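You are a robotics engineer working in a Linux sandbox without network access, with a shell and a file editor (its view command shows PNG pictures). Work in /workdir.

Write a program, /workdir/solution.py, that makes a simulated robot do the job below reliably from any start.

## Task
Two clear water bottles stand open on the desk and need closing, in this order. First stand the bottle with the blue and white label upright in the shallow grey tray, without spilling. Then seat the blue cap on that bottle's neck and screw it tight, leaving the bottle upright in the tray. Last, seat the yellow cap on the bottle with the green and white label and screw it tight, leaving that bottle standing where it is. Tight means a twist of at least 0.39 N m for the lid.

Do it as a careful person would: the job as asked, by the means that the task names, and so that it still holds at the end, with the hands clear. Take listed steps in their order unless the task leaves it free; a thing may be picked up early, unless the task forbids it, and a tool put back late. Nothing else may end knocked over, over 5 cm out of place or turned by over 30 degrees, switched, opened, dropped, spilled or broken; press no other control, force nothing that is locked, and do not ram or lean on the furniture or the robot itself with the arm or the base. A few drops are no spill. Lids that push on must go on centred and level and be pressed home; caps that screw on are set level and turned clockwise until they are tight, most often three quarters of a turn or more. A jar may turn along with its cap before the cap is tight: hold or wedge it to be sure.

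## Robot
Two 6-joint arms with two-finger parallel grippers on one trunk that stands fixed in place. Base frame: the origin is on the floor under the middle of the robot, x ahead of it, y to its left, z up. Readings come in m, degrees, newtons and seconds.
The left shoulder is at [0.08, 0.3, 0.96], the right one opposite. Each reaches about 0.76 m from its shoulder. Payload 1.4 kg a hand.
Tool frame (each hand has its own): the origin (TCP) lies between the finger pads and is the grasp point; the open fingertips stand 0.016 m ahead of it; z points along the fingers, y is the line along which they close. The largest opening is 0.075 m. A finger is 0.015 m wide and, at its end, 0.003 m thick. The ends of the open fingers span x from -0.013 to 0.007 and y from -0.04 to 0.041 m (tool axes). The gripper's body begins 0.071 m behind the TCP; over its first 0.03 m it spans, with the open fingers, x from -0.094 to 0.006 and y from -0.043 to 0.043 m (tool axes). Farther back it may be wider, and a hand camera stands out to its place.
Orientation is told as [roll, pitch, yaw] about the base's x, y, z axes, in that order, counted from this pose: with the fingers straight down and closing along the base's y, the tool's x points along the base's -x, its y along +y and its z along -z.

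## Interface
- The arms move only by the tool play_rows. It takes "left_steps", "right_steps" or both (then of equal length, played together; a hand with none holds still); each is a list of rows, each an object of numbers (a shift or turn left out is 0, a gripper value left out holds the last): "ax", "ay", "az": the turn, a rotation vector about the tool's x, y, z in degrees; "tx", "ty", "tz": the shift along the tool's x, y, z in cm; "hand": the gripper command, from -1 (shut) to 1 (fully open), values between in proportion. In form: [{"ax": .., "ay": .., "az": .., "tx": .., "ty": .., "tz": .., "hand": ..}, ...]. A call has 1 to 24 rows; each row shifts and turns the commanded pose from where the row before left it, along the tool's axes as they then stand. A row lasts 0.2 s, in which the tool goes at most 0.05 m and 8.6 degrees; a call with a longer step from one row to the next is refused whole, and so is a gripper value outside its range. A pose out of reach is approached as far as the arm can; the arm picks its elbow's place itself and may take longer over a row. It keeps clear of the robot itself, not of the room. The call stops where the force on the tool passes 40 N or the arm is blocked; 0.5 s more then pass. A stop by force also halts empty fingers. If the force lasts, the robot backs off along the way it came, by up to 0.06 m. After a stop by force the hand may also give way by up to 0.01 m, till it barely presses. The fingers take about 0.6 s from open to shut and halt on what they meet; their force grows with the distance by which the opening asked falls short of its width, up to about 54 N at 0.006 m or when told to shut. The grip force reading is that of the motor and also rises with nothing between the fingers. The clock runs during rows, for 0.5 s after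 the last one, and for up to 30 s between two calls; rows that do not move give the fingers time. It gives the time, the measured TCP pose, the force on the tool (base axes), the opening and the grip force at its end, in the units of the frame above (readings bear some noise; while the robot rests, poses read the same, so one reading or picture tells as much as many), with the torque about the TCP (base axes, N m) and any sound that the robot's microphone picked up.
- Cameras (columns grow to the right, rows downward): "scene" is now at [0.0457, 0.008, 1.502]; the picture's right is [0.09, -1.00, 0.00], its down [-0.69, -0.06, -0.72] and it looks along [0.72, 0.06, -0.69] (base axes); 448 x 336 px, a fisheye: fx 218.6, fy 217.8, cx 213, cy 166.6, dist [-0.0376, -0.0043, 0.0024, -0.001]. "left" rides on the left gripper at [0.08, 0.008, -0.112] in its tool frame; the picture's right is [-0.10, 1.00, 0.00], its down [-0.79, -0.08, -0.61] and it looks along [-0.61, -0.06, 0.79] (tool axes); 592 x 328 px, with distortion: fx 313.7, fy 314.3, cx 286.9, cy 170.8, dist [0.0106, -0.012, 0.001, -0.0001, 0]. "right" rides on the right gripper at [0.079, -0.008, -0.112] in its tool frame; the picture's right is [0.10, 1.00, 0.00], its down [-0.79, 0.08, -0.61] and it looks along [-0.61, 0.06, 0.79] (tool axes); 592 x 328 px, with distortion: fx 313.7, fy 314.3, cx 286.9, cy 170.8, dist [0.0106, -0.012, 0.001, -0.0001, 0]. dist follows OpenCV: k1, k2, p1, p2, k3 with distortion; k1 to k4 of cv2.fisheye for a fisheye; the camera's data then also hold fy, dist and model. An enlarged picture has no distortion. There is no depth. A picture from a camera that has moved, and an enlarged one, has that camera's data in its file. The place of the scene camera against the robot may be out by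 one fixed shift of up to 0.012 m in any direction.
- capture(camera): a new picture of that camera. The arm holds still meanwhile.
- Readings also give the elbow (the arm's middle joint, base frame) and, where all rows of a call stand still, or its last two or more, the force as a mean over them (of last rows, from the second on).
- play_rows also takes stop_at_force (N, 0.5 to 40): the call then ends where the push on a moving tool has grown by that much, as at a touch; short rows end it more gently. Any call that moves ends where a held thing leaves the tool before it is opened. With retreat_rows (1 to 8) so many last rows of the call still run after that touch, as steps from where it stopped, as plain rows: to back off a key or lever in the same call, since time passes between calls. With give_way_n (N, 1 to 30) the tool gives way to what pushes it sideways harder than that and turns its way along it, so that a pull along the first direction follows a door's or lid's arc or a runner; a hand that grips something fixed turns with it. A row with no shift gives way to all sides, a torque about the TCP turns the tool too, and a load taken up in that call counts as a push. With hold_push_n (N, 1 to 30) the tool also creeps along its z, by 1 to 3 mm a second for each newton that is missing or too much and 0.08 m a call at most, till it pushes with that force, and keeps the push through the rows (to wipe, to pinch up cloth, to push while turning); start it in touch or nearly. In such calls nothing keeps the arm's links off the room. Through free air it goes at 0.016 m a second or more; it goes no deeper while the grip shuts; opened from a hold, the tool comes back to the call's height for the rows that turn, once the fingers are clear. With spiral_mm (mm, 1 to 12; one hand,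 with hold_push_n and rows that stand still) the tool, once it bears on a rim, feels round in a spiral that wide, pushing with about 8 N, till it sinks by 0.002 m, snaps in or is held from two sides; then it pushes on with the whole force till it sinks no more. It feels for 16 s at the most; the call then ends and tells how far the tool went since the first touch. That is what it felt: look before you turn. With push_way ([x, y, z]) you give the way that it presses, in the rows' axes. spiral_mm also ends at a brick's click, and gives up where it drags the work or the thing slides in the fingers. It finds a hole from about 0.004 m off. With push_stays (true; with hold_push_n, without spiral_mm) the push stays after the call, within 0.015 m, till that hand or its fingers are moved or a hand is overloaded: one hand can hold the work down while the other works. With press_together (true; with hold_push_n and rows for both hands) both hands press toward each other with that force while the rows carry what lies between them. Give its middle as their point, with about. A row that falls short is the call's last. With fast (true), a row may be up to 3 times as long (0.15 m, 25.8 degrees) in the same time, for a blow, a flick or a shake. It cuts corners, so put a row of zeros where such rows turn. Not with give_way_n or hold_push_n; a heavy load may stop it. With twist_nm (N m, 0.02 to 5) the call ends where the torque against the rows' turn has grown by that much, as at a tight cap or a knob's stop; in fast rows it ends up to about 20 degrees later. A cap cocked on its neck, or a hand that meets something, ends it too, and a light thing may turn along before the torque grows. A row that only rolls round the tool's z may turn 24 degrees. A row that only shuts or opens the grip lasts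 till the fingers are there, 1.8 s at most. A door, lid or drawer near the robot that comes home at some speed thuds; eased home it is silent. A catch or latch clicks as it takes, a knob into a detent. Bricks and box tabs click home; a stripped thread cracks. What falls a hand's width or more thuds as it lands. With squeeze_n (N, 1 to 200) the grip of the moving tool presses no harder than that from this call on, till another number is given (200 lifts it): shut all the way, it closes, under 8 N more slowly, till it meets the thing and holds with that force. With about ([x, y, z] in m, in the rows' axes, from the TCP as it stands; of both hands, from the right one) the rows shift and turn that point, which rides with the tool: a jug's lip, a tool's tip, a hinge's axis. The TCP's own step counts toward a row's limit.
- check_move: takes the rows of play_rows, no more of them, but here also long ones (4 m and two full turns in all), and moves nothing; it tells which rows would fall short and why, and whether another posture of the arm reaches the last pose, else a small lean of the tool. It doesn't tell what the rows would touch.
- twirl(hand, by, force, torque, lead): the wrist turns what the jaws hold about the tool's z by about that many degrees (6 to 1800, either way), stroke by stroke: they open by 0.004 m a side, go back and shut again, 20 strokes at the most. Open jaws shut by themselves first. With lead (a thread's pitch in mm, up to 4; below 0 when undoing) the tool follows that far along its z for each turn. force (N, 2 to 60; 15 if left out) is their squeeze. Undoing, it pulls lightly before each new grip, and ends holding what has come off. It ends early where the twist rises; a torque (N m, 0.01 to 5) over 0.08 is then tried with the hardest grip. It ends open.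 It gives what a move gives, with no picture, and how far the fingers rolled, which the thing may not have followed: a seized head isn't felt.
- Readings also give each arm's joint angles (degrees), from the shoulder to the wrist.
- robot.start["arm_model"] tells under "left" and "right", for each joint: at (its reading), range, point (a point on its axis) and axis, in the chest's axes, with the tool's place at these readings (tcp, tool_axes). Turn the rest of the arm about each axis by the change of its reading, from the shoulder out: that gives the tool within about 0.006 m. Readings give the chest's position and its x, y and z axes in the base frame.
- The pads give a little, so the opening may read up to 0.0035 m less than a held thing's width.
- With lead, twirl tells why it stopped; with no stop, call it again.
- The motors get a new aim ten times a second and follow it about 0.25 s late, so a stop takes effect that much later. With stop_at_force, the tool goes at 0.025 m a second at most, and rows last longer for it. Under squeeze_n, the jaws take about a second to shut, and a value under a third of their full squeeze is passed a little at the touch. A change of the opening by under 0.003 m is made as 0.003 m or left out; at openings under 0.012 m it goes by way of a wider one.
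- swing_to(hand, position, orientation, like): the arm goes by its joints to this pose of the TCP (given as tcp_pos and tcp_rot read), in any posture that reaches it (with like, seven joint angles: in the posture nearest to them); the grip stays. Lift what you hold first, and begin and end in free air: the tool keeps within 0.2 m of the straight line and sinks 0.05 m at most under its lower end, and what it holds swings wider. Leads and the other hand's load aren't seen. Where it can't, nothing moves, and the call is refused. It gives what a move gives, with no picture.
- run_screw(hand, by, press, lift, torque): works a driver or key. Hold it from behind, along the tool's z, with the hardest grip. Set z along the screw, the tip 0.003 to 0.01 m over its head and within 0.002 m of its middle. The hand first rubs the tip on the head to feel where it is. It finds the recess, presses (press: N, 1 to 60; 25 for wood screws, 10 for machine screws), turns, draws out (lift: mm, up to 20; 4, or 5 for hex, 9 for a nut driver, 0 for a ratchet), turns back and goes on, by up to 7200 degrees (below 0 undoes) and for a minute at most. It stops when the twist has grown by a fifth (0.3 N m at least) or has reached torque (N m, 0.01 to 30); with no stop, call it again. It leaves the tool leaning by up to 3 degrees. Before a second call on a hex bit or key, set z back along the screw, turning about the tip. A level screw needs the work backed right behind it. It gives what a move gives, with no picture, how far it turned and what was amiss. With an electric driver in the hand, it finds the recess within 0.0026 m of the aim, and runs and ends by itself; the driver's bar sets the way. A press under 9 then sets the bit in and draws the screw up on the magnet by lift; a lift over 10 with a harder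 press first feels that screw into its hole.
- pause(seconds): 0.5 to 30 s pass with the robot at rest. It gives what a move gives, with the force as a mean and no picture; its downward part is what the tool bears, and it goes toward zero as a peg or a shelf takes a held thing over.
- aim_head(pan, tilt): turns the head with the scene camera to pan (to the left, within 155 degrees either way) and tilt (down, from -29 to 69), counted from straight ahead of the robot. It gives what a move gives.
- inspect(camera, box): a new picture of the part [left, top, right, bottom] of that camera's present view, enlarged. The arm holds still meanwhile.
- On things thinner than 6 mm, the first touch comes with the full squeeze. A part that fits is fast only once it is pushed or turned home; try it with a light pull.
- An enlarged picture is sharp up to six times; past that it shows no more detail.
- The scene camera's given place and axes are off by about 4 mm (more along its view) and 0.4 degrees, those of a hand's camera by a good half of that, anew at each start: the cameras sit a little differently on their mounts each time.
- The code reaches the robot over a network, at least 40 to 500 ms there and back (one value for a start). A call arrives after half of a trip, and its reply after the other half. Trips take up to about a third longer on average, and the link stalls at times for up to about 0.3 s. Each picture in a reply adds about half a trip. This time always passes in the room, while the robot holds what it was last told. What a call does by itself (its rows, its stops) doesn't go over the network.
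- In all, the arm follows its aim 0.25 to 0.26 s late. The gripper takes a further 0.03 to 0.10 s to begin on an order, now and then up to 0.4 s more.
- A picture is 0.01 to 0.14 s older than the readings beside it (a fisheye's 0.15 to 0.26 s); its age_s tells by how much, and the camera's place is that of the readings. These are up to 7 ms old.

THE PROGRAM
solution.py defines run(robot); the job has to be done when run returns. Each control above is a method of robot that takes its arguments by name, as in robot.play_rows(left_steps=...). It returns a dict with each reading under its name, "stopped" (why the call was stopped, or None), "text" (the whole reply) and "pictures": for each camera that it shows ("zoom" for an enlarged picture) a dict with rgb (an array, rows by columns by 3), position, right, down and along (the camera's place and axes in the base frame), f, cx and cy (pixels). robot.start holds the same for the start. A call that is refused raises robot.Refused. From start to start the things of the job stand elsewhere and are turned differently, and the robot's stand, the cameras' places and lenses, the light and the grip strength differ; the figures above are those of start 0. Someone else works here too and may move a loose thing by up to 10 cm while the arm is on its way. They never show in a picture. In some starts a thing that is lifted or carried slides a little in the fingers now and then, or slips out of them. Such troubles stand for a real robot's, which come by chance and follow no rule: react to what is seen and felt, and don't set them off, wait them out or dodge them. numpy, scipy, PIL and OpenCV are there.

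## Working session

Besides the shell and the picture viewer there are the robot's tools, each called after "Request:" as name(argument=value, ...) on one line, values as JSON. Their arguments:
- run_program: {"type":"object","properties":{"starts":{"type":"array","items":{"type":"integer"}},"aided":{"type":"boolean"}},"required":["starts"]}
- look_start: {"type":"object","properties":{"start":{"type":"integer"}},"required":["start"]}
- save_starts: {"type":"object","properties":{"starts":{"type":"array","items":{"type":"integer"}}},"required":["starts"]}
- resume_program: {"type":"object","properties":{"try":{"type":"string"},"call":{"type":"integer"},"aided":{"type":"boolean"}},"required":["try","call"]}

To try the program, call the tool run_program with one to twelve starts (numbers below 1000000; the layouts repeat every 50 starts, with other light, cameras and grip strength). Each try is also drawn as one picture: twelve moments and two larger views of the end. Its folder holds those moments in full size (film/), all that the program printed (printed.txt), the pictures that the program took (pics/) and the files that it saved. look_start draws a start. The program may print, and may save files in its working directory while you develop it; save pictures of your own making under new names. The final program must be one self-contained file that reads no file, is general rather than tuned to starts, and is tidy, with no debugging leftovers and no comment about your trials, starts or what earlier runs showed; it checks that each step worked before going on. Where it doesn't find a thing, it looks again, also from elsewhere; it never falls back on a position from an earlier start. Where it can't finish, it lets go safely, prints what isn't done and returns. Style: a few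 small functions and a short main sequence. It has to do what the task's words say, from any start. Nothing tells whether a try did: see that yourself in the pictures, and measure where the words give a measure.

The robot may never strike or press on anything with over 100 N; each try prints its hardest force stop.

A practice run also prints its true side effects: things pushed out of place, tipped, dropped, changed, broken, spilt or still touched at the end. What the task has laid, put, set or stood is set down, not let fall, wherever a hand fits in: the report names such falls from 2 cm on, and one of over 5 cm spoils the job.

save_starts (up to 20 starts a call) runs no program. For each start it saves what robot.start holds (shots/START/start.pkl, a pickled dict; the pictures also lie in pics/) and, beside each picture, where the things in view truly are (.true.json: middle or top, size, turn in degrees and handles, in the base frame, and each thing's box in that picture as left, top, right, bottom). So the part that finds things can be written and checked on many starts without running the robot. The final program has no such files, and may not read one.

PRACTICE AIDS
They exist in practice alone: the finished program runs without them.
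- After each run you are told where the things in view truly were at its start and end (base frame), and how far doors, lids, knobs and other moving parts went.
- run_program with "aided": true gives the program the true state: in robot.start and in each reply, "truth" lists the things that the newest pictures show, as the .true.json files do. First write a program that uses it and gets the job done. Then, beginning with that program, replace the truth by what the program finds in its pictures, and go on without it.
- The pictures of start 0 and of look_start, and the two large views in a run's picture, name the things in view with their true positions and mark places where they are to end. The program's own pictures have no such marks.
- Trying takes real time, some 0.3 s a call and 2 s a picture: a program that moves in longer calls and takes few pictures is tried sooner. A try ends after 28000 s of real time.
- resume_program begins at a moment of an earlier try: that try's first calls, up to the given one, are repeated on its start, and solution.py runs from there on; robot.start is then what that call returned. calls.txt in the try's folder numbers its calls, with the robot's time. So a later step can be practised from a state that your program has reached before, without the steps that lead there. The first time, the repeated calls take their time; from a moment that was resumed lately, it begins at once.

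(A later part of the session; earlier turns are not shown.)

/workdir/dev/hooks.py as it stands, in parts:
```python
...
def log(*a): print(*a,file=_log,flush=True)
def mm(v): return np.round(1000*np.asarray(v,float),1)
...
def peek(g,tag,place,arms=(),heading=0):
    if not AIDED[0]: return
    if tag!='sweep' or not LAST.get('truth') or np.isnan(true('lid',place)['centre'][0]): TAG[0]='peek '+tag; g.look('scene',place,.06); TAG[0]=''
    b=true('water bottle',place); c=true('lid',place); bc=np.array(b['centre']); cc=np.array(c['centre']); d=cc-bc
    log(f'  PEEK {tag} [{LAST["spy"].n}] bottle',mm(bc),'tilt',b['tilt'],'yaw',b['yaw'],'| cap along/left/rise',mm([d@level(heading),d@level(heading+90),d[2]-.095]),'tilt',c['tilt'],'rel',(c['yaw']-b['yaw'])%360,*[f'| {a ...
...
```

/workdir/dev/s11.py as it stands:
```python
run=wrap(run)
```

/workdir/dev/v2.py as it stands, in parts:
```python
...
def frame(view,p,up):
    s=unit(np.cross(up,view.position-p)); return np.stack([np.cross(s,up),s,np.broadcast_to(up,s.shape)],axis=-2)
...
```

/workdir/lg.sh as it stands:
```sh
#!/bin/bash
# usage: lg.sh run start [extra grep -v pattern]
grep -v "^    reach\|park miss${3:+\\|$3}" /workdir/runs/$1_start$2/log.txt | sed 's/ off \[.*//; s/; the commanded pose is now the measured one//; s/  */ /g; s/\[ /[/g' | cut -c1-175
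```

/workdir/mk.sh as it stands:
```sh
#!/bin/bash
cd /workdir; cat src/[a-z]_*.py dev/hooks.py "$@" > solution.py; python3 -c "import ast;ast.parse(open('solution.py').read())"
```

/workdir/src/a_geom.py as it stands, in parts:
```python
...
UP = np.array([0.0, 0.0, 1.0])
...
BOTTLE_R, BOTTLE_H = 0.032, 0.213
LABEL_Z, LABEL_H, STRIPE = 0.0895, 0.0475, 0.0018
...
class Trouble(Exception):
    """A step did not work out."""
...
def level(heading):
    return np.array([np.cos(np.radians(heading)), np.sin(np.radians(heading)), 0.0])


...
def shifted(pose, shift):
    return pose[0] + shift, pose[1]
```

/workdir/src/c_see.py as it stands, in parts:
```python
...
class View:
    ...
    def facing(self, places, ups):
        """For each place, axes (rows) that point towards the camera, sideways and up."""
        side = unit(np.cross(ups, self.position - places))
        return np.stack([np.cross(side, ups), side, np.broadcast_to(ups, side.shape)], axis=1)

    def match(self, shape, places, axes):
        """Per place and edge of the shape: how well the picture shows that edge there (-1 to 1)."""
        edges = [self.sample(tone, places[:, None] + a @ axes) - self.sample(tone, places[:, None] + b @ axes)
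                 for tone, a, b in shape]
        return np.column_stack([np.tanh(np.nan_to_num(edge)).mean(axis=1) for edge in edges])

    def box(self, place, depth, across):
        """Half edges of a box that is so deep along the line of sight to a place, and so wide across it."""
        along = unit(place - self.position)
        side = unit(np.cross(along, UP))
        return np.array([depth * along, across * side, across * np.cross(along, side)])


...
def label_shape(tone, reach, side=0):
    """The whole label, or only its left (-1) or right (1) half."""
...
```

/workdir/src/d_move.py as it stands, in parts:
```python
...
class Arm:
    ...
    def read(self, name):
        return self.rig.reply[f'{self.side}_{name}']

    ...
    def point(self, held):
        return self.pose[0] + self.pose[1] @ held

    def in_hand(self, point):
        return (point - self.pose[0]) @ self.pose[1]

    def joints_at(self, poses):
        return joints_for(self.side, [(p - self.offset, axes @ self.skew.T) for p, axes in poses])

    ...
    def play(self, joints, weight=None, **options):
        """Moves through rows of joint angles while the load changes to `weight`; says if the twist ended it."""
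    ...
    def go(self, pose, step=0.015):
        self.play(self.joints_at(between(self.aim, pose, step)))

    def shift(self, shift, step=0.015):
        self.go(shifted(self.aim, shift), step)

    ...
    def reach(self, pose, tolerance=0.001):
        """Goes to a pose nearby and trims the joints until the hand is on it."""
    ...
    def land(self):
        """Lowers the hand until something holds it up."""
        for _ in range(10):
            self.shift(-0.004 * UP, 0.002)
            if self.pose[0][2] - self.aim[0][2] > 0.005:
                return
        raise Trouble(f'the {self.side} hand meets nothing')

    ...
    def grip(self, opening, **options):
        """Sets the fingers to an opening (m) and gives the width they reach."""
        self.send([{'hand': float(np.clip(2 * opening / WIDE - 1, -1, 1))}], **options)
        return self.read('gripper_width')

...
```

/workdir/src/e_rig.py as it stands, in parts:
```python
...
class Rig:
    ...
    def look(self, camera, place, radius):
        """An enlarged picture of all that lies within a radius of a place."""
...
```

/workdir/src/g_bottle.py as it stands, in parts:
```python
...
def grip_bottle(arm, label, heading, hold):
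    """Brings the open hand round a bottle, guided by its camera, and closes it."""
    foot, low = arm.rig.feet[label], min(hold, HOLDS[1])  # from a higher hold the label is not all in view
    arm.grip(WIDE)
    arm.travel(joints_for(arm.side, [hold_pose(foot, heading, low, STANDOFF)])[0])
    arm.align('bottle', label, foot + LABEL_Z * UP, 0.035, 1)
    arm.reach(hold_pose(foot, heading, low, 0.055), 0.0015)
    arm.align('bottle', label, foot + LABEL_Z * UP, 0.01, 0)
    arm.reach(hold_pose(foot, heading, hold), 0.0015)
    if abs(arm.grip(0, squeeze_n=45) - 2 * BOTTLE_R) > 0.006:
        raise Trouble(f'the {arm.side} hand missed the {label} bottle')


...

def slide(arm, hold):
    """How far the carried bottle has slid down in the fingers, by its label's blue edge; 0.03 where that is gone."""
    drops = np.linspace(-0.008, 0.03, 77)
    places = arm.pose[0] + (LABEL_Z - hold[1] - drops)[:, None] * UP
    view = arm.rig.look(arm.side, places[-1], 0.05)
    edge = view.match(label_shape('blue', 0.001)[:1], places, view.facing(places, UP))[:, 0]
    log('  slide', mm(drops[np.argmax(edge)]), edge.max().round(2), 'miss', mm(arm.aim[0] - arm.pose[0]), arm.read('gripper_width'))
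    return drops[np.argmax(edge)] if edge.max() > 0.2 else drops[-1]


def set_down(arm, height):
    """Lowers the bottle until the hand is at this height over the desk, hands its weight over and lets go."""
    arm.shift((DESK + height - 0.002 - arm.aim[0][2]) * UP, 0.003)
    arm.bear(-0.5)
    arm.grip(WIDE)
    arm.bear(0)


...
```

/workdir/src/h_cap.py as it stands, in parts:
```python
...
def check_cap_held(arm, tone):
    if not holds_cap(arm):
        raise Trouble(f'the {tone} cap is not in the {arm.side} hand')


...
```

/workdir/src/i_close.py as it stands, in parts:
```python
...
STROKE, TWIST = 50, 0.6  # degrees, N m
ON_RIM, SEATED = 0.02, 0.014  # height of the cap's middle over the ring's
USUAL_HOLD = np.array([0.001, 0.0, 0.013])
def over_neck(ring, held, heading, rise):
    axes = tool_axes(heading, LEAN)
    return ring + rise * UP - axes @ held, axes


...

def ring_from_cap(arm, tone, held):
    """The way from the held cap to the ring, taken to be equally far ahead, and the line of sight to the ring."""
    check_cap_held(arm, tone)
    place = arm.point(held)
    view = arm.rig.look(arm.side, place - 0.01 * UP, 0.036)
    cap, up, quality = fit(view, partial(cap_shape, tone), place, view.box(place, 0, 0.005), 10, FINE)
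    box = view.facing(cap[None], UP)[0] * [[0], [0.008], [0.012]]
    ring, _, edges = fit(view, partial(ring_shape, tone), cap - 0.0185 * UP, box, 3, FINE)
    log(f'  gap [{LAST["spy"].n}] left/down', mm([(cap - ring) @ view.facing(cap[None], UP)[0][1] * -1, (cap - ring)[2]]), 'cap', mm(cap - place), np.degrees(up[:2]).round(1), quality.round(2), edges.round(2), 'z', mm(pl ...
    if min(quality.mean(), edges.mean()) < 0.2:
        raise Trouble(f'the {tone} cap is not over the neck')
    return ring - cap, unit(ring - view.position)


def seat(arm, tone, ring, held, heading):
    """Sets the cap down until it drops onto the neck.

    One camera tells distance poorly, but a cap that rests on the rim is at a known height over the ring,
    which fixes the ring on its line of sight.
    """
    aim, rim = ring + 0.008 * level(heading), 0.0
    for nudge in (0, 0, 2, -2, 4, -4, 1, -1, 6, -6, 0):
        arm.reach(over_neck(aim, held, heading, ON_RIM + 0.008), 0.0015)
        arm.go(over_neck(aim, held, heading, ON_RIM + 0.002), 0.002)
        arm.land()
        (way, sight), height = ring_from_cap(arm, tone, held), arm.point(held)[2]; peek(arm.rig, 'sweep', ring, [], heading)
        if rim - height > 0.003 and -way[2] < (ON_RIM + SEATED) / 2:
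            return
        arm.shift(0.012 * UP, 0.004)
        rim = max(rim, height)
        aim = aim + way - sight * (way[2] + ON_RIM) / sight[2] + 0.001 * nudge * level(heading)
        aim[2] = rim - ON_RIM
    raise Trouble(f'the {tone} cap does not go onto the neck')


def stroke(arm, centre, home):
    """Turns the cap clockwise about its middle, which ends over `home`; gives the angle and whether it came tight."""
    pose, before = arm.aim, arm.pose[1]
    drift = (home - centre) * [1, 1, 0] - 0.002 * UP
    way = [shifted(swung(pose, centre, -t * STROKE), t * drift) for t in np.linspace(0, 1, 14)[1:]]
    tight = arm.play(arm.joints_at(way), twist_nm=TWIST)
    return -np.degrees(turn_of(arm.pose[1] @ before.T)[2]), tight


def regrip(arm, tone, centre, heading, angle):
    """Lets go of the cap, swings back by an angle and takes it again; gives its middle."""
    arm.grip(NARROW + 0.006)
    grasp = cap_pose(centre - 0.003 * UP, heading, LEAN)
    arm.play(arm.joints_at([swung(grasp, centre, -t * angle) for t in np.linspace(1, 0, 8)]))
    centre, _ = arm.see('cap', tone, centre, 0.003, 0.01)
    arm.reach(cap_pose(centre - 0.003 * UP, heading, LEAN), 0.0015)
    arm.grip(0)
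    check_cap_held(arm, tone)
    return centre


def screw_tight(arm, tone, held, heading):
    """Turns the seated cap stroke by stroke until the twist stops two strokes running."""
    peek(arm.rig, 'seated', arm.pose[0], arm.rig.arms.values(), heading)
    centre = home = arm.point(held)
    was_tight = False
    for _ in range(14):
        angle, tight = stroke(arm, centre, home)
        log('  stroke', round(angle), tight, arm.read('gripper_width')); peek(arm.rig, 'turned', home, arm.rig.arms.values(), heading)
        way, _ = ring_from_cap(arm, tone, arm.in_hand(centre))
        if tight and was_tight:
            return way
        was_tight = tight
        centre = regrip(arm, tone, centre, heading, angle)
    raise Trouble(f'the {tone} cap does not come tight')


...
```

```bash
cd /workdir && ./lg.sh 024 15 "find\|slide" | tail -n +12
```

```text
 placed [2.1 -2. 0. ]
 PEEK bottle-tray [3. -3. 104.] tilt 0 [0.764, 0.977]
pick plan right 0.0203 40 35
 see cap [73] [3.7 3. -3. ] [-1.4 1.9] [0.73 0.88 0.54] tool [-3.2 -2.5 77.2]
 see cap [76] [0.3 1.5 1.2] [0.1 0.4] [0.74 0.87 0.6 ] tool [-0.4 1.6 37.5]
 touch [-0.4 -0.4 -2.7]
 see cap [83] [0. 0.1 0.3] [-0.5 0.8] [0.73 0.7 0.42] tool [1.2 0.2 11.8]
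close plan 0.0401 0 -15 (85, 0.12)
 see bottle [91] [-6.1 3.7 23. ] [-3.4 2.5] [0.57 0.57 0.37 0.19 0.22] tool [-21.4 -0.7 93.3]
 see bottle [93] [-0.6 -1.5 1.8] [-0.1 0.6] [0.64 0.64 0.34 0.16 0.17] tool [9.3 -2.2 58.3]
 see ring [97] [3.2 0.7 4. ] [-2.2 1.1] [0.75 0.73 0.78] tool [0.1 -53.6 67. ]
 see cap [98] [-0.8 0.4 -0.5] [-0.3 0. ] [0.79 0.69 0.33] tool [1.8 1. 12.1]
 see ring [101] [1.2 -2. -0.8] [-2.5 -1.2] [0.74 0.79 0.78] tool [22.1 -1.2 41.2]
 see cap [102] [1. -0.8 -0. ] [-0.1 0.4] [0.8 0.69 0.3 ] tool [1.7 -0.2 12.2]
 gap [110] left/down [-4.4 24. ] cap [0.2 -0. 0.3] [0.4 -1.1] [0.71 0.74 0.29] [0.78 0.78 0.42] z 980.2 miss [-2.5 -0.7 -5.7]
 PEEK sweep [110] bottle [485. -113. 870.] tilt 0 yaw 29.0 | cap along/left/rise [6.1 -3.9 19. ] tilt 1 rel 238.0
 gap [117] left/down [1.5 19.6] cap [0.3 -0. 0.3] [-1.7 0.1] [0.76 0.69 0.27] [0.77 0.79 0.66] z 980.3 miss [-2.1 -1.6 -6. ]
 PEEK sweep [117] bottle [485. -113. 870.] tilt 0 yaw 29.0 | cap along/left/rise [-0.6 2.2 19. ] tilt 1 rel 238.0
 gap [123] left/down [2.7 20.2] cap [-1. 0.9 0.1] [-2.3 0.9] [0.73 0.63 0.35] [0.77 0.8 0.64] z 980.1 miss [-2.4 -1.1 -5.7]
 PEEK sweep [123] bottle [485. -113. 870.] tilt 0 yaw 29.0 | cap along/left/rise [0.7 0.7 19. ] tilt 1 rel 239.0
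 gap [132] left/down [0.8 13.7] cap [-1.1 0.9 -0. ] [-1. 0.3] [0.76 0.63 0.33] [0.76 0.8 0.58] z 973.6 miss [-1.4 0.4 -7.2]
 PEEK sweep [132] bottle [486. -113. 871.] tilt 1 yaw 29.0 | cap along/left/rise [-0.1 -1.4 11. ] tilt 1 rel 239.0
 PEEK seated [133] bottle [486. -113. 871.] tilt 1 yaw 29.0 | cap along/left/rise [-0.1 -1.4 11. ] tilt 1 rel 239.0 | l miss [-0.1 0.9 -1.1] | r miss [-1.4 0.4 -7.2]
 stroke 49 False 0.0306
 PEEK turned [135] bottle [486. -113. 871.] tilt 1 yaw 29.0 | cap along/left/rise [-0.2 -2.8 11. ] tilt 2 rel 190.0 | l miss [-0.5 1.2 -1.4] | r miss [0.6 1.1 -11. ]
 gap [136] left/down [-0.1 13.3] cap [0.4 0.2 1. ] [-1.7 -0.1] [0.87 0.58 0.44] [0.84 0.83 0.64] z 973.6 miss [0.6 1.1 -11. ]
 see cap [139] [0.8 0. -0.4] [-0.8 0.6] [0.83 0.74 0.66] tool [-0.7 -0. 10.9]
 stroke 49 False 0.0306
 PEEK turned [143] bottle [486. -113. 871.] tilt 1 yaw 29.0 | cap along/left/rise [-0.2 -2.8 10. ] tilt 1 rel 141.0 | l miss [-0.6 1.3 -1.5] | r miss [1.4 -1. -3.7]
 gap [144] left/down [0.4 12.9] cap [0.3 1.4 1. ] [-2.3 0.4] [0.88 0.58 0.36] [0.85 0.82 0.59] z 973.3 miss [1.4 -1. -3.7]
 see cap [147] [-0.8 -1.2 0.1] [0.2 0.6] [0.83 0.76 0.62] tool [0.8 -0.3 9.5]
 stroke 49 False 0.0304
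 PEEK turned [151] bottle [487. -113. 871.] tilt 1 yaw 29.0 | cap along/left/rise [-0.1 -1.4 10. ] tilt 1 rel 93.0 | l miss [-0.8 1.3 -1.5] | r miss [0.7 -1. -4. ]
 gap [152] left/down [0.4 12.2] cap [0.3 2.2 0.9] [-0.8 0.8] [0.88 0.57 0.37] [0.84 0.82 0.68] z 973.4 miss [0.7 -1. -4. ]
 see cap [155] [1.2 1.1 -1.2] [-0.3 0.3] [0.83 0.75 0.63] tool [-1.1 0.3 11.4]
 stroke 50 False 0.0304
 PEEK turned [160] bottle [487. -113. 871.] tilt 1 yaw 29.0 | cap along/left/rise [0.6 -2.2 9. ] tilt 1 rel 44.0 | l miss [-1. 1.3 -1.5] | r miss [-0.2 -1.5 -1.6]
 gap [161] left/down [0.3 11.7] cap [0.3 1.3 1. ] [-1.5 -0.2] [0.88 0.54 0.38] [0.86 0.84 0.62] z 972.2 miss [-0.2 -1.5 -1.6]
 see cap [164] [0.3 0.5 -0.5] [-0.3 0.4] [0.82 0.74 0.62] tool [-2.3 1.1 10.9]
 stroke 49 False 0.0304
 PEEK turned [169] bottle [486. -113. 871.] tilt 1 yaw 29.0 | cap along/left/rise [-0.2 -2.8 9. ] tilt 1 rel 355.0 | l miss [-0.7 1.5 -1.4] | r miss [0.6 -1.5 -4. ]
 gap [170] left/down [0.5 11.3] cap [0. 1.6 0.2] [-2.5 -0.3] [0.87 0.57 0.35] [0.87 0.82 0.58] z 971.7 miss [0.6 -1.5 -4. ]
 see cap [173] [-1. -0.9 -0.2] [-0. 0.8] [0.83 0.74 0.62] tool [-0.6 -1. 8.4]
 [176] play_rows stopped in row 10 (right hand): the torque grew by the amount asked
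 stroke 27 True 0.0304
 PEEK turned [177] bottle [486. -112. 871.] tilt 0 yaw 27.0 | cap along/left/rise [0. 0. 8.] tilt 0 rel 330.0 | l miss [-0. -0. 0.] | r miss [0. 0. 0.]
 gap [178] left/down [-0.3 10.9] cap [-1.5 4. 0.2] [-2.6 1.5] [0.86 0.47 0.43] [0.85 0.83 0.68] z 971.5 miss [0. 0. 0.]
 see cap [181] [-2. 2.9 -0.9] [-0.7 2. ] [0.82 0.76 0.62] tool [-1.7 0.4 11.2]
 [187] play_rows stopped in row 3 (right hand): the torque grew by the amount asked
 stroke 3 True 0.0304
 PEEK turned [188] bottle [484. -113. 871.] tilt 1 yaw 24.0 | cap along/left/rise [0.1 1.4 8. ] tilt 1 rel 330.0 | l miss [0. 0. 0.] | r miss [0. 0. 0.]
 gap [189] left/down [-0.3 10.8] cap [-2.4 2.3 0.1] [-2.4 1.9] [0.83 0.72 0.26] [0.79 0.8 0.53] z 970.7 miss [0. 0. 0.]
pick plan left 0.037 -30 35
 see cap [208] [8.6 11. 12.8] [-4.3 0.7] [0.67 0.67 0.43] tool [-2.8 13. 63.2]
 see cap [210] [0. 0.6 -0.2] [-1.2 0.6] [0.74 0.73 0.53] tool [2.3 1.2 37.8]
 touch [2.4 -0.1 -1. ]
 see cap [217] [0.1 0.8 -0.9] [-0.8 -0.6] [0.72 0.42 0.37] tool [-0.9 1.8 12.7]
close plan 0.0404 0 0 (85, 0.12)
 see bottle [225] [7.2 4. 2. ] [1.2 0. ] [0.6 0.69 0.75 0.14 0.05] tool [-0.5 -3.2 110.9]
 see bottle [227] [2.1 1.8 -0.4] [-0.5 -0.1] [0.68 0.75 0.77 0.13 0.05] tool [11.5 -0.3 61.5]
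 see ring [231] [8.1 -0.4 12.8] [1.8 -1.3] [0.65 0.57 0.6 ] tool [-10. -49.7 63.1]
 see cap [232] [-0.1 1.6 0.1] [-1.1 -0.3] [0.75 0.65 0.39] tool [-1.1 3.3 12.7]
 see ring [234] [3.2 -2.1 -7.3] [2.4 -0. ] [0.7 0.75 0.75] tool [19.1 1. 48.3]
 see cap [235] [-0. 0.2 0. ] [-1.1 -0.4] [0.79 0.63 0.39] tool [-1.1 3.5 12.7]
 gap [242] left/down [-4. 28.3] cap [-0.1 -0.1 -0.3] [-1.2 0.6] [0.78 0.62 0.36] [0.7 0.7 0.26] z 982.5 miss [-1.3 -0.3 -7. ]
 PEEK sweep [242] bottle [483. 176. 867.] tilt 1 yaw 164.0 | cap along/left/rise [15.3 -6.2 17. ] tilt 4 rel 147.0
 gap [251] left/down [0.7 12.2] cap [0. 0. 0.] [-3.4 -0.3] [0.79 0.59 0.37] [0.71 0.72 0.4 ] z 977.1 miss [-1.8 2.8 -8.5]
 PEEK sweep [251] bottle [484. 176. 867.] tilt 2 yaw 164.0 | cap along/left/rise [1.7 -2.3 12. ] tilt 2 rel 147.0
 PEEK seated [252] bottle [484. 176. 867.] tilt 2 yaw 164.0 | cap along/left/rise [1.7 -2.3 12. ] tilt 2 rel 147.0 | l miss [-1.8 2.8 -8.5] | r miss [-0.1 -0.6 0. ]
 stroke 49 False 0.0303
 PEEK turned [254] bottle [484. 176. 867.] tilt 2 yaw 163.0 | cap along/left/rise [2.6 -3.4 11. ] tilt 2 rel 98.0 | l miss [-4.1 -1.6 -10.6] | r miss [-0.5 -0.3 -0.1]
 gap [255] left/down [-2.6 12.8] cap [3.6 3.4 0.1] [-2.3 1.4] [0.44 0.24 0.16] [0.74 0.7 0.65] z 977.1 miss [-4.1 -1.6 -10.6]
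 see cap [258] [1.7 -0.6 -1.2] [-4. 1.1] [0.76 0.63 0.46] tool [-2. -0.9 11.8]
 stroke 50 False 0.0304
 PEEK turned [263] bottle [484. 177. 867.] tilt 2 yaw 164.0 | cap along/left/rise [1.6 -3.2 10. ] tilt 2 rel 48.0 | l miss [-3.4 -3. -2.6] | r miss [-0.3 -0.6 0. ]
 gap [264] left/down [-2.3 13. ] cap [3.5 3.5 -0.3] [-4.6 0.8] [0.37 0.23 0.13] [0.75 0.72 0.52] z 975.9 miss [-3.4 -3. -2.6]
 see cap [267] [-0.7 0.9 -0.8] [-4. -0.1] [0.76 0.63 0.51] tool [0.6 1.1 9.9]
 stroke 50 False 0.0304
 PEEK turned [271] bottle [484. 177. 867.] tilt 2 yaw 164.0 | cap along/left/rise [1.7 -2.3 10. ] tilt 2 rel 359.0 | l miss [-3.7 -2.9 -1.8] | r miss [-0.4 -0.8 -0.1]
 gap [272] left/down [-2.5 12.3] cap [3.7 3.4 0.3] [-1.8 4. ] [0.55 0.09 0.13] [0.75 0.71 0.59] z 975.1 miss [-3.7 -2.9 -1.8]
 see cap [275] [0.1 0.6 0. ] [-4. 3.1] [0.74 0.61 0.49] tool [-1.3 0.3 9.8]
 stroke 49 False 0.0304
 PEEK turned [279] bottle [484. 177. 867.] tilt 2 yaw 163.0 | cap along/left/rise [2.7 -2.4 9. ] tilt 2 rel 310.0 | l miss [-3.9 -3. -1.9] | r miss [-0.6 -0.8 -0.1]
 gap [280] left/down [-2.4 6.5] cap [2.3 4.8 -4.6] [1.2 5.5] [0.56 0.06 0.15] [0.23 0.52 0.66] z 975.1 miss [-3.9 -3. -1.9]
 see cap [283] [1. -0.2 -1. ] [-4. 1.8] [0.76 0.65 0.51] tool [-1.7 -0.9 11.5]
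 stroke 49 False 0.0306
 PEEK turned [287] bottle [484. 177. 867.] tilt 2 yaw 163.0 | cap along/left/rise [2.7 -2.4 9. ] tilt 2 rel 261.0 | l miss [-4.3 -2.6 -1.6] | r miss [-0.9 -0.8 -0.3]
 gap [288] left/down [-1.7 11.1] cap [3.6 3.4 0.2] [-1.8 3. ] [0.51 0.17 0.19] [0.74 0.67 0.59] z 974.2 miss [-4.3 -2.6 -1.6]
 see cap [291] [0.5 -0.3 -0.8] [-3.7 -0.7] [0.73 0.62 0.51] tool [-1.3 -0.8 10.2]
 [294] play_rows stopped in row 8 (left hand): the torque grew by the amount asked
 stroke 24 True 0.0306
 PEEK turned [295] bottle [486. 178. 867.] tilt 2 yaw 156.0 | cap along/left/rise [3. -0.4 9. ] tilt 2 rel 245.0 | l miss [-0. -0. -0.] | r miss [-0. 0. 0.]
 gap [296] left/down [5.6 18.5] cap [0.1 5.3 -4.6] [9.8 3.1] [0.61 0.23 0.08] [0.04 0.03 0.19] z 973.4 miss [-0. -0. -0.]
TROUBLE the yellow cap is not over the neck
close plan 0.0404 0 0 (85, 0.12)
 see bottle [315] [9.8 5.3 4.2] [-3.3 -2. ] [0.63 0.67 0.75 0.07 0.21] tool [-3.9 -8.4 113.6]
 see bottle [318] [0.4 2.2 4.8] [-0.7 -1.4] [0.56 0.58 0.65 0.11 0.33] tool [5. 0.4 58.5]
TROUBLE the right hand missed the green bottle
close plan 0.0404 0 0 (85, 0.12)
 see bottle [335] [9.8 5.7 4.3] [-3.3 -1.9] [0.67 0.68 0.72 0.09 0.23] tool [-6.8 -4.9 112.2]
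 see bottle [338] [0.4 1.9 4.2] [-0.9 -1.6] [0.55 0.6 0.63 0.11 0.35] tool [6.8 0.7 58.5]
TROUBLE the right hand missed the green bottle
close plan 0.0404 0 0 (85, 0.12)
 see bottle [356] [10.2 5.5 4.3] [-3.3 -2. ] [0.65 0.69 0.69 0.09 0.25] tool [-5.5 -5.1 112.3]
 see bottle [358] [0. 2.1 4.5] [-0.9 -1.5] [0.53 0.57 0.62 0.12 0.31] tool [4.8 1.1 58.4]
 see cap [363] [6.4 -1.2 6. ] [-4.1 0.6] [0.44 0.62 0.42] tool [-6.6 -0.6 71.1]
 see cap [365] [-0.3 3.4 0.9] [-0.3 0.2] [0.69 0.68 0.64] tool [-0.1 3. 37.4]
 touch [0.3 -0.1 2.3]
 see cap [368] [-0.1 1.3 0.1] [0.3 0.9] [0.76 0.61 0.54] tool [-2.2 1.1 8.4]
 PEEK seated [370] bottle [483. 178. 867.] tilt 0 yaw 156.0 | cap along/left/rise [0. 0. 8.] tilt 0 rel 245.0 | l miss [0.1 1.1 2.6] | r miss [1.1 -1.6 0.3]
 [371] play_rows stopped in row 3 (left hand): the torque grew by the amount asked
 stroke 3 True 0.0306
 PEEK turned [372] bottle [483. 179. 867.] tilt 1 yaw 155.0 | cap along/left/rise [0.1 1. 8. ] tilt 1 rel 243.0 | l miss [0. -0. 0.] | r miss [-0. -0. 0.]
 gap [373] left/down [0.2 10.5] cap [0.1 3. 0.5] [-0.8 1.9] [0.74 0.6 0.37] [0.74 0.71 0.41] z 975.2 miss [0. -0. 0.]
 see cap [376] [0.6 1. -0.5] [-1.4 2.8] [0.73 0.65 0.58] tool [-1.2 -0.2 10.2]
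 [379] play_rows stopped in row 3 (left hand): the torque grew by the amount asked
 stroke 2 True 0.0306
 PEEK turned [380] bottle [482. 179. 867.] tilt 1 yaw 155.0 | cap along/left/rise [0.3 2. 8. ] tilt 1 rel 241.0 | l miss [-0. -0. 0.] | r miss [0. 0. 0.]
 gap [381] left/down [0.5 10.3] cap [0.1 3.1 0.5] [-1.4 1.6] [0.72 0.6 0.33] [0.76 0.67 0.54] z 974.8 miss [-0. -0. 0.]
 PEEK end [392] bottle [483. 177. 866.] tilt 0 yaw 155.0 | cap along/left/rise [0. 0. 9.] tilt 0 rel 241.0
end clock 542.1 calls 392
```

```bash
cd /workdir && ./lg.sh 024 1 "find" | head -75
```

```text
 placed [62.5 94.5 0. ]
 PEEK bottle-tray [64. 94. 100.] tilt 0 [0.76, 0.973]
carry plan 0.0474 right 19.999999999999996 (75, 0.1) [0. 0. 0.]
 see bottle [22] [0. 4. 5.] [-3.3 0.6] [0.53 0.62 0.47 0.2 0.27] tool [-24.3 2.5 100.7]
 see bottle [24] [-0.7 3.6 3. ] [-0.1 -1. ] [0.58 0.61 0.44 0.08 0.25] tool [-6.8 4. 56.6]
 PEEK bottle-tray [70. 93. 101.] tilt 1 [0.76, 0.974]
 slide -4.0 0.39 miss [-9.1 -4.4 -24.6] 0.0619
 slide -4.0 0.5 miss [-6.2 -7. -26.6] 0.0619
 slide -5.0 0.54 miss [-6.3 -6.3 -23.8] 0.0619
 slide -5.0 0.56 miss [-6.5 -6.3 -22.5] 0.0619
 over: tray [3.3 -20. 0. ] [0.18 -0.01 0.27 0.04] bottle [-21.3 4.5 -13. ] [-3.2 1.1] [-0.09 0.4 0.32 0.61 0.56]
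 PEEK bottle-tray [33. 72. 101.] tilt 1 [0.76, 0.974]
 slide -5.0 0.56 miss [-6.5 -6.3 -22.5] 0.0619
 slide -5.5 0.54 miss [-9.6 -3.7 -25. ] 0.0619
 [43] play_rows stopped in row 5 (right hand): the held thing left the tool
TROUBLE the right arm was stopped in row 5 (right hand): the held thing left the tool
 placed [54.8 97.1 0. ]
 PEEK bottle-tray [57. 97. 100.] tilt 0 [0.76, 0.973]
carry plan 0.0467 right 35.0 (75, 0.1) [0. 0. 0.]
 see bottle [63] [0.1 -0.4 -5.7] [-2.7 2.7] [0.48 0.59 0.71 0.19 0.25] tool [-13.2 -1.4 100.2]
 see bottle [65] [0.6 3.1 3.6] [-0.2 -0.9] [0.47 0.59 0.7 0.03 0.3 ] tool [-7.8 0.3 57.7]
 PEEK bottle-tray [57. 98. 126.] tilt 1 [0.785, 0.999]
 slide -4.0 0.59 miss [-0.1 1.1 -0. ] 0.0631
 slide -4.0 0.59 miss [2.9 -0.8 2.3] 0.0631
 slide -3.5 0.58 miss [2.6 -0. 1.7] 0.0631
 slide -3.5 0.58 miss [1.5 1.3 1. ] 0.0627
 over: tray [0.4 -2. 0. ] [0.42 0.61 0.76 0.3 ] bottle [3.1 7.2 1.6] [-1.3 -1.4] [0.2 0.4 0.31 0.72 0.45]
 PEEK bottle-tray [2. 5. 127.] tilt 2 [0.785, 1.001]
 over: tray [0.2 -1.4 0. ] [0.57 0.64 0.8 0.28] bottle [3.8 7.2 1.8] [-1. -0.6] [0.2 0.4 0.37 0.72 0.46]
 PEEK bottle-tray [0. -4. 128.] tilt 1 [0.787, 1.001]
 PEEK bottle-tray [3. -3. 104.] tilt 0 [0.764, 0.977]
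 placed [2.6 -2.5 0. ]
 PEEK bottle-tray [3. -3. 104.] tilt 0 [0.764, 0.977]
pick plan right 0.0185 80 35
 see cap [117] [0. 1.1 -5.1] [-1.7 1.4] [0.54 0.78 0.41] tool [3.2 -1.8 79. ]
 see cap [119] [1.4 2.2 0.8] [-1. -0.3] [0.52 0.71 0.4 ] tool [-1.9 -0.3 38.5]
 touch [-1.4 0.1 -5.6]
 see cap [126] [0.6 0.3 0.7] [-0.8 -0.2] [0.49 0.64 0.16] tool [1.9 0.9 14.5]
close plan 0.0403 0 0 (85, 0.12)
 see bottle [135] [0.5 0.4 -1.2] [2.5 1.5] [0.63 0.61 0.37 0.17 0.19] tool [-1.5 4.2 103.7]
 see bottle [137] [1.5 -0.3 1.3] [-0.2 0.2] [0.67 0.64 0.33 0.16 0.16] tool [10. 1.8 59.1]
 see ring [142] [-5.4 0.4 9.3] [-3.4 0.9] [0.69 0.71 0.72] tool [2.6 -45.8 60. ]
 see cap [143] [-0.5 0.7 0.2] [-0.4 -0.6] [0.8 0.64 0.31] tool [1.8 1.8 14.3]
 see ring [146] [4.3 -1. -6.7] [2.6 2.6] [0.67 0.75 0.7 ] tool [24.9 -0.8 48.9]
 see cap [147] [-0.1 0.3 0.3] [-1.6 -0.8] [0.82 0.6 0.29] tool [1.6 2.1 14.1]
 gap [158] left/down [-3.3 25.5] cap [-0.6 0.7 0. ] [-3.3 1.2] [0.67 0.54 0.41] [0.76 0.75 0.38] z 983.1 miss [-2.2 -2.3 -8.5]
 PEEK sweep [158] bottle [405. -231. 870.] tilt 0 yaw 20.0 | cap along/left/rise [6.3 -3.3 18. ] tilt 3 rel 200.0
 gap [166] left/down [0.5 19.7] cap [-0.5 0.7 0.1] [-3.2 0.5] [0.73 0.54 0.38] [0.71 0.75 0.58] z 983.4 miss [-4.9 -1.7 -6.1]
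 PEEK sweep [166] bottle [406. -231. 870.] tilt 0 yaw 20.0 | cap along/left/rise [-0.6 -0.8 19. ] tilt 2 rel 201.0
 gap [174] left/down [-1.4 20. ] cap [-0.7 0.7 -0.2] [-3.9 1.4] [0.69 0.54 0.4 ] [0.71 0.76 0.6 ] z 983.6 miss [-4.7 -1. -6.1]
 PEEK sweep [174] bottle [406. -231. 870.] tilt 0 yaw 19.0 | cap along/left/rise [-0.9 -3. 19. ] tilt 2 rel 202.0
 gap [180] left/down [0.2 20.1] cap [-0.4 0.4 -0.1] [-2.7 0.3] [0.73 0.55 0.38] [0.71 0.76 0.59] z 983.6 miss [-3.9 -0.9 -5.9]
 PEEK sweep [180] bottle [406. -230. 870.] tilt 0 yaw 20.0 | cap along/left/rise [-0.9 -3. 19. ] tilt 3 rel 200.0
 gap [186] left/down [2.2 18.5] cap [-0.6 0.7 -0.1] [-2.9 0.6] [0.7 0.56 0.38] [0.7 0.74 0.64] z 984.2 miss [-2.7 -0.1 -6.5]
 PEEK sweep [186] bottle [406. -231. 870.] tilt 0 yaw 19.0 | cap along/left/rise [-3.6 0.1 19. ] tilt 3 rel 202.0
 gap [194] left/down [-3.5 22.5] cap [-0.4 0.5 0. ] [-4. 1.1] [0.7 0.55 0.4 ] [0.73 0.78 0.48] z 982.8 miss [-4.1 -0.3 -8.4]
 PEEK sweep [194] bottle [407. -230. 870.] tilt 0 yaw 20.0 | cap along/left/rise [2.9 -4.5 18. ] tilt 2 rel 200.0
 gap [204] left/down [3.4 17. ] cap [-0.6 0.6 -0.2] [-3.1 1.5] [0.7 0.57 0.42] [0.68 0.73 0.65] z 984.5 miss [-3.1 -0.4 -6.2]
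 PEEK sweep [204] bottle [407. -231. 870.] tilt 0 yaw 19.0 | cap along/left/rise [-6. 1.9 19. ] tilt 3 rel 202.0
 gap [212] left/down [0.6 19.9] cap [-0.6 0.6 -0.2] [-2.9 1.5] [0.69 0.58 0.42] [0.71 0.74 0.64] z 984.1 miss [-0.7 -0.2 -5.5]
 PEEK sweep [212] bottle [407. -230. 870.] tilt 0 yaw 20.0 | cap along/left/rise [-1.8 -2.4 19. ] tilt 3 rel 200.0
 gap [219] left/down [1. 19.5] cap [-0.6 0.6 -0.1] [-2.7 0.9] [0.7 0.56 0.39] [0.7 0.75 0.61] z 983.8 miss [-0.9 -0.4 -5.3]
 PEEK sweep [219] bottle [408. -230. 870.] tilt 0 yaw 20.0 | cap along/left/rise [-3.4 -1.3 19. ] tilt 3 rel 201.0
 gap [227] left/down [-4.1 24. ] cap [-0.6 0.6 -0.1] [-2.3 -0.4] [0.76 0.5 0.37] [0.76 0.77 0.42] z 982.9 miss [-3.1 -0.9 -8.3]
 PEEK sweep [227] bottle [408. -230. 870.] tilt 0 yaw 20.0 | cap along/left/rise [5.7 -4.1 18. ] tilt 3 rel 200.0
 gap [234] left/down [3.1 14.6] cap [-0. -0. -0.1] [-2.3 -0.1] [0.79 0.6 0.27] [0.66 0.7 0.49] z 984.3 miss [-0.6 -0.1 -5.7]
 PEEK sweep [234] bottle [408. -230. 870.] tilt 0 yaw 20.0 | cap along/left/rise [-8.8 1.4 19. ] tilt 3 rel 201.0
TROUBLE the blue cap does not go onto the neck
 put [-3.3 -12.4 -2.4]
pick plan right 0.0326 -70 0
 see cap [266] [4.5 3.1 -5.8] [7.9 6.4] [0.46 0.74 0.6 ] tool [1.6 4.9 78.7]
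 see cap [271] [-6.1 -3.7 -0.9] [5.8 -7.9] [0.38 0.46 0.55] tool [-1.2 -6.1 35.3]
 touch [-14.1 -0.8 -8. ]
 see cap [278] [4.7 7.7 -3. ] [2.8 4. ] [0.07 0.07 0.04] tool [10.6 -6.6 18.4]
TROUBLE the blue cap is not where it was
```

```bash
cd /workdir && cat > dev/ed.py <<'E'
def sub(p,a,b):
    p='/workdir/src/'+p; s=open(p).read(); assert s.count(a)==1,(p,a,s.count(a)); open(p,'w').write(s.replace(a,b))
def swap(p,a,b,new):
    p='/workdir/src/'+p; s=open(p).read(); i=s.index(a); j=s.index(b,i) if b else len(s); open(p,'w').write(s[:i]+new+s[j:])
E
python3 - <<'E'
exec(open('dev/ed.py').read())
swap('g_bottle.py','def slide(','def set_down(','''def slide(arm, hold):
    """How far the carried bottle has slid down in the fingers, by its label; 0.03 where that or its weight is gone."""
    drops = np.linspace(-0.01, 0.03, 81)
    places = arm.pose[0] + (LABEL_Z - hold[1] - drops)[:, None] * UP
    view = arm.rig.look(arm.side, places[20], 0.06)
    edges = view.match(label_shape('blue', 0.001)[:2], places, view.facing(places, UP)).min(axis=1)
    log('  slide', mm(drops[np.argmax(edges)]), edges.max().round(2), 'miss', mm(arm.aim[0] - arm.pose[0]), arm.read('gripper_width'))
    borne = arm.pose[0][2] - arm.aim[0][2] < 0.015
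    return drops[np.argmax(edges)] if borne and edges.max() > 0.12 else drops[-1]


''')
sub('g_bottle.py',"""    if abs(arm.grip(0, squeeze_n=45) - 2 * BOTTLE_R) > 0.006:
""","""    width = arm.grip(0, squeeze_n=45); log('  width', width, 'miss', mm(arm.aim[0] - arm.pose[0]))
    if not 0.052 < width < 0.068:
""")
swap('i_close.py','def seat(','def stroke(','''def rub(arm):
    """Bears down a little more and goes round in shrinking circles."""
    pose = shifted(arm.aim, -0.003 * UP)
    arm.play(arm.joints_at([shifted(pose, 0.005 * min(8 * t, 1 - t) * level(1080 * t)) for t in np.linspace(0, 1, 46)]))


def seat(arm, tone, ring, held, heading):
    """Sets the cap down and rubs it round until it drops onto the neck.

    One camera tells distance poorly, but a cap that rests on the rim is at a known height over the ring,
    which fixes the ring on its line of sight.
    """
    aim, rim = ring + 0.004 * level(heading), 0.0
    for _ in range(7):
        arm.reach(over_neck(aim, held, heading, ON_RIM + 0.008), 0.0015)
        arm.go(over_neck(aim, held, heading, ON_RIM + 0.002), 0.002)
        arm.land()
        rim = max(rim, arm.point(held)[2]); log('  landed', mm(arm.point(held)[2]), mm(arm.aim[0] - arm.pose[0]))
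        rub(arm)
        way, sight = ring_from_cap(arm, tone, held); peek(arm.rig, 'sweep', ring, [], heading)
        if rim - arm.point(held)[2] > 0.003 and -way[2] < (ON_RIM + SEATED) / 2:
            return arm.land()
        arm.shift(0.016 * UP, 0.004)
        aim = aim + way - sight * (way[2] + ON_RIM) / sight[2]
        aim[2] = rim - ON_RIM
    raise Trouble(f'the {tone} cap does not go onto the neck')


''')
sub('i_close.py',"ON_RIM, SEATED = 0.02, 0.014","ON_RIM, SEATED = 0.0205, 0.0135")
sub('i_close.py',"view.box(place, 0, 0.005), 10","view.box(place, 0, 0.008), 10")
sub('i_close.py',"""    arm.grip(0)
    check_cap_held(arm, tone)
    return centre
""","""    held = arm.in_hand(centre) * [1, 0, 1]
    arm.grip(0)
    check_cap_held(arm, tone)
    return centre, held
""")
sub('i_close.py',"takes it again; gives its middle.","takes it again; gives its middle, also in the tool frame.")
sub('i_close.py',"centre = regrip(","centre, held = regrip(")
sub('i_close.py',"ring_from_cap(arm, tone, arm.in_hand(centre))","ring_from_cap(arm, tone, held)")
E
./mk.sh dev/s11.py; grep -n "^ *[0-9]* " runs/024_start1/calls.txt | sed -n '25,27p' | cut -c1-200
```

```text
25:25 42.2 s play_rows
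26:26 43.2 s play_rows
27:27 44.5 s play_rows
```

Request:
run_program(starts=[1,18,5,7], aided=true)

```text
start 1: the program ran to its end; ended at 612 s after 395 calls; force stops 0; side effects: none; picture: runs/025_start1/film.png
truly, at the start (base frame, m): water bottle middle [0.494, -0.066, 0.866], turned 19.0 degrees; grey battery tray top [0.43, -0.16, 0.763], turned 0.0 degrees; water bottle middle [0.398, 0.071, 0.866], turned 153.0 degrees; lid middle [0.53, -0.24, 0.766], turned -90.0 degrees; grey battery tray middle [0.43, -0.16, 0.766], turned 0.0 degrees; lid middle [0.53, 0.23, 0.766], turned -90.0 degrees; soldering iron middle [0.711, -0.205, 0.799], turned -90.0 degrees; green practice board middle [0.645, -0.085, 0.774], turned -90.0 degrees; steel board holder middle [0.645, -0.085, 0.767], turned -90.0 degrees; soldering iron rest middle [0.71, -0.19, 0.783], turned -90.0 degrees; transistor bag middle [0.657, 0.5, 0.765]; test button middle [0.676, 0.088, 0.78], slid to -0.0 (shut 0.0, open 0.002); yellow battery tester middle [0.695, 0.105, 0.774], turned -94.0 degrees; experiment board middle [0.75, 0.31, 0.78], turned -87.0 degrees; top desk drawer middle [0.535, -0.569, 0.618], slid to 0.0 (shut 0.0, open 0.36); kitchen scale tare button middle [0.674, -0.575, 0.779], slid to -0.0 (shut 0.0, open 0.002)
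truly, at the end (base frame, m): water bottle middle [0.434, -0.176, 0.87], turned 14.0 degrees; water bottle middle [0.399, 0.072, 0.866], turned 149.0 degrees; lid middle [0.434, -0.176, 0.974], turned -68.0 degrees; grey battery tray middle [0.431, -0.171, 0.766], turned -5.0 degrees; lid middle [0.53, 0.23, 0.766], turned -90.0 degrees
truly, parts that move: test button slides from 0 (shut) to 2 (open) mm: -0 at the start, -0 to -0 on the way, -0 at the end; top desk drawer slides from 0 (shut) to 360 (open) mm: 0 at the start, 0 to 0 on the way, 0 at the end; kitchen scale tare button slides from 0 (shut) to 2 (open) mm: -0 at the start, -0 to -0 on the way, -0 at the end; spray head slides from 0 (shut) to 5 (open) mm: -0 at the start, -0 to -0 on the way, -0 at the end; second bay contact spring slides from 0 (shut) to 2 (open) mm: -0 at the start, -0 to -0 on the way, -0 at the end; yellow propeller turns from 0 (shut) to 360 (open) degrees: -0 at the start, -0 to -0 on the way, -0 at the end; first bay contact spring slides from 0 (shut) to 2 (open) mm: -0 at the start, -0 to -0 on the way, -0 at the end; tester contact spring slides from 0 (shut) to 2 (open) mm: -0 at the start, -0 to -0 on the way, -0 at the end
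trying again: the blue cap is not over the neck
trying again: the blue cap is not over the neck
trying again: the blue cap is not over the neck
trying again: the blue cap is not over the neck
trying again: the blue cap is not over the neck
not done: close the blue bottle; close the green bottle

start 18: the program ran to its end; ended at 249 s after 183 calls; force stops 0; side effects: none; picture: runs/025_start18/film.png
truly, at the start (base frame, m): water bottle middle [0.593, 0.069, 0.866], turned 55.0 degrees; grey battery tray top [0.43, -0.16, 0.763], turned 0.0 degrees; water bottle middle [0.409, 0.14, 0.866], turned 0.0 degrees; grey battery tray middle [0.43, -0.16, 0.766], turned 0.0 degrees; lid middle [0.53, -0.24, 0.766], turned -90.0 degrees; lid middle [0.53, 0.23, 0.766], turned -90.0 degrees; soldering iron middle [0.711, -0.205, 0.799], turned -90.0 degrees; green practice board middle [0.645, -0.085, 0.774], turned -90.0 degrees; transistor bag middle [0.657, 0.5, 0.765]; steel board holder middle [0.645, -0.085, 0.767], turned -90.0 degrees; soldering iron rest middle [0.71, -0.19, 0.783], turned -90.0 degrees; test button middle [0.676, 0.088, 0.78], slid to -0.0 (shut 0.0, open 0.002); experiment board middle [0.75, 0.31, 0.78], turned -87.0 degrees; yellow battery tester middle [0.695, 0.105, 0.774], turned -94.0 degrees; top desk drawer middle [0.535, -0.569, 0.618], slid to 0.0 (shut 0.0, open 0.36); kitchen scale tare button middle [0.674, -0.575, 0.779], slid to -0.0 (shut 0.0, open 0.002)
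truly, at the end (base frame, m): water bottle middle [0.46, -0.05, 0.866], turned 78.0 degrees; grey battery tray top [0.43, -0.16, 0.763], turned 0.0 degrees; water bottle middle [0.409, 0.14, 0.866], turned 0.0 degrees; lid middle [0.53, 0.23, 0.766], turned -90.0 degrees; grey battery tray middle [0.43, -0.16, 0.766], turned 0.0 degrees; lid middle [0.53, -0.24, 0.766], turned -90.0 degrees
truly, parts that move: test button slides from 0 (shut) to 2 (open) mm: -0 at the start, -0 to -0 on the way, -0 at the end; top desk drawer slides from 0 (shut) to 360 (open) mm: 0 at the start, 0 to 0 on the way, 0 at the end; kitchen scale tare button slides from 0 (shut) to 2 (open) mm: -0 at the start, -0 to -0 on the way, -0 at the end; yellow bell button slides from 0 (shut) to 2 (open) mm: -0 at the start, -0 to -0 on the way, -0 at the end; servo dial turns from 0 (shut) to 180 (open) degrees: 0 at the start, 0 to 0 on the way, 0 at the end; motor switch slides from 0 (shut) to 12 (open) mm: 0 at the start, 0 to 0 on the way, 0 at the end; yellow propeller turns from 0 (shut) to 360 (open) degrees: -0 at the start, -0 to -0 on the way, -0 at the end; first bay contact spring slides from 0 (shut) to 2 (open) mm: -0 at the start, -0 to -0 on the way, -0 at the end
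trying again: the blue bottle slid in the fingers
trying again: the blue bottle slid in the fingers
trying again: the blue bottle slid in the fingers
trying again: the blue bottle slid in the fingers
trying again: the blue bottle slid in the fingers
not done: stand the blue bottle in the tray; close the blue bottle; close the green bottle

start 5: the program ran to its end; ended at 259 s after 186 calls; force stops 0; side effects: none; picture: runs/025_start5/film.png
truly, at the start (base frame, m): water bottle middle [0.519, 0.035, 0.866], turned 66.0 degrees; grey battery tray top [0.43, -0.16, 0.763], turned 0.0 degrees; water bottle middle [0.422, 0.062, 0.866], turned 104.0 degrees; lid middle [0.53, -0.24, 0.766], turned -90.0 degrees; grey battery tray middle [0.43, -0.16, 0.766], turned 0.0 degrees; lid middle [0.53, 0.23, 0.766], turned -90.0 degrees; yellow bell button middle [0.702, 0.273, 0.779], slid to -0.0 (shut 0.0, open 0.002); soldering iron middle [0.711, -0.205, 0.799], turned -90.0 degrees; green practice board middle [0.645, -0.085, 0.774], turned -90.0 degrees; steel board holder middle [0.645, -0.085, 0.767], turned -90.0 degrees; soldering iron rest middle [0.71, -0.19, 0.783], turned -90.0 degrees; test button middle [0.676, 0.088, 0.78], slid to -0.0 (shut 0.0, open 0.002); experiment board middle [0.75, 0.31, 0.78], turned -87.0 degrees; yellow battery tester middle [0.695, 0.105, 0.774], turned -94.0 degrees; top desk drawer middle [0.535, -0.569, 0.618], slid to 0.0 (shut 0.0, open 0.36); kitchen scale tare button middle [0.674, -0.575, 0.779], slid to -0.0 (shut 0.0, open 0.002)
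truly, at the end (base frame, m): water bottle middle [0.433, -0.087, 0.866], turned 157.0 degrees; grey battery tray top [0.43, -0.16, 0.763], turned 0.0 degrees; water bottle middle [0.422, 0.062, 0.866], turned 104.0 degrees; grey battery tray middle [0.43, -0.16, 0.766], turned 0.0 degrees; lid middle [0.53, 0.23, 0.766], turned -90.0 degrees
truly, parts that move: yellow bell button slides from 0 (shut) to 2 (open) mm: -0 at the start, -0 to -0 on the way, -0 at the end; test button slides from 0 (shut) to 2 (open) mm: -0 at the start, -0 to -0 on the way, -0 at the end; top desk drawer slides from 0 (shut) to 360 (open) mm: 0 at the start, 0 to 0 on the way, 0 at the end; kitchen scale tare button slides from 0 (shut) to 2 (open) mm: -0 at the start, -0 to -0 on the way, -0 at the end; yellow propeller turns from 0 (shut) to 360 (open) degrees: -0 at the start, -0 to -0 on the way, -0 at the end; servo dial turns from 0 (shut) to 180 (open) degrees: 0 at the start, 0 to 0 on the way, 0 at the end; second bay contact spring slides from 0 (shut) to 2 (open) mm: -0 at the start, -0 to -0 on the way, -0 at the end; first bay contact spring slides from 0 (shut) to 2 (open) mm: -0 at the start, -0 to -0 on the way, -0 at the end
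trying again: the blue bottle slid in the fingers
trying again: the blue bottle slid in the fingers
trying again: the blue bottle slid in the fingers
trying again: the blue bottle slid in the fingers
trying again: the blue bottle slid in the fingers
not done: stand the blue bottle in the tray; close the blue bottle; close the green bottle

start 7: the program ran to its end; ended at 863 s after 632 calls; force stops 0; side effects: water bottle tipped; picture: runs/025_start7/film.png
truly, at the start (base frame, m): water bottle middle [0.505, 0.068, 0.866], turned 39.0 degrees; grey battery tray top [0.43, -0.11, 0.763], turned 0.0 degrees; water bottle middle [0.457, 0.325, 0.866], turned -19.0 degrees; lid middle [0.53, -0.19, 0.766], turned -90.0 degrees; grey battery tray middle [0.43, -0.11, 0.766], turned 0.0 degrees; lid middle [0.53, 0.28, 0.766], turned -90.0 degrees; soldering iron middle [0.711, -0.155, 0.799], turned -90.0 degrees; empty white reel middle [0.585, -0.595, 0.772], turned -70.0 degrees; soldering iron rest middle [0.71, -0.14, 0.783], turned -90.0 degrees; top desk drawer middle [0.535, -0.519, 0.618], slid to 0.0 (shut 0.0, open 0.36); green practice board middle [0.645, -0.035, 0.774], turned -90.0 degrees; steel board holder middle [0.645, -0.035, 0.767], turned -90.0 degrees; test button middle [0.676, 0.138, 0.78], slid to -0.0 (shut 0.0, open 0.002); kitchen scale middle [0.76, -0.47, 0.769], turned -90.0 degrees; yellow battery tester middle [0.695, 0.155, 0.774], turned -94.0 degrees; soldering iron lead middle [0.823, -0.284, 0.766]
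truly, at the end (base frame, m): water bottle middle [0.543, -0.288, 0.792], turned 152.0 degrees; grey battery tray top [0.435, -0.099, 0.763], turned 3.0 degrees; water bottle middle [0.455, 0.326, 0.866], turned -19.0 degrees; lid middle [0.455, 0.326, 0.97], turned 73.0 degrees; grey battery tray middle [0.435, -0.099, 0.766], turned 3.0 degrees
truly, parts that move: top desk drawer slides from 0 (shut) to 360 (open) mm: 0 at the start, 0 to 0 on the way, 0 at the end; test button slides from 0 (shut) to 2 (open) mm: -0 at the start, -0 to -0 on the way, -0 at the end; servo dial turns from 0 (shut) to 180 (open) degrees: 0 at the start, 0 to 0 on the way, 0 at the end; first bay contact spring slides from 0 (shut) to 2 (open) mm: -0 at the start, -0 to -0 on the way, -0 at the end; motor switch slides from 0 (shut) to 12 (open) mm: 0 at the start, 0 to 0 on the way, 0 at the end; second bay contact spring slides from 0 (shut) to 2 (open) mm: -0 at the start, -0 to -0 on the way, -0 at the end; tester contact spring slides from 0 (shut) to 2 (open) mm: -0 at the start, -0 to -0 on the way, -0 at the end; yellow propeller turns from 0 (shut) to 360 (open) degrees: -0 at the start, -0 to -0 on the way, -0 at the end
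trying again: the blue cap is not over the neck
trying again: the blue cap is not over the neck
trying again: the blue cap is not over the neck
trying again: the yellow cap is not over the neck
trying again: the blue bottle is not to be seen
trying again: the blue bottle is not to be seen
trying again: the blue bottle is not to be seen
trying again: the blue bottle is not to be seen
not done: close the green bottle
CRASH                                                       ~~~~~~~~^^^^^^^^^
KeyError: 'green'
```

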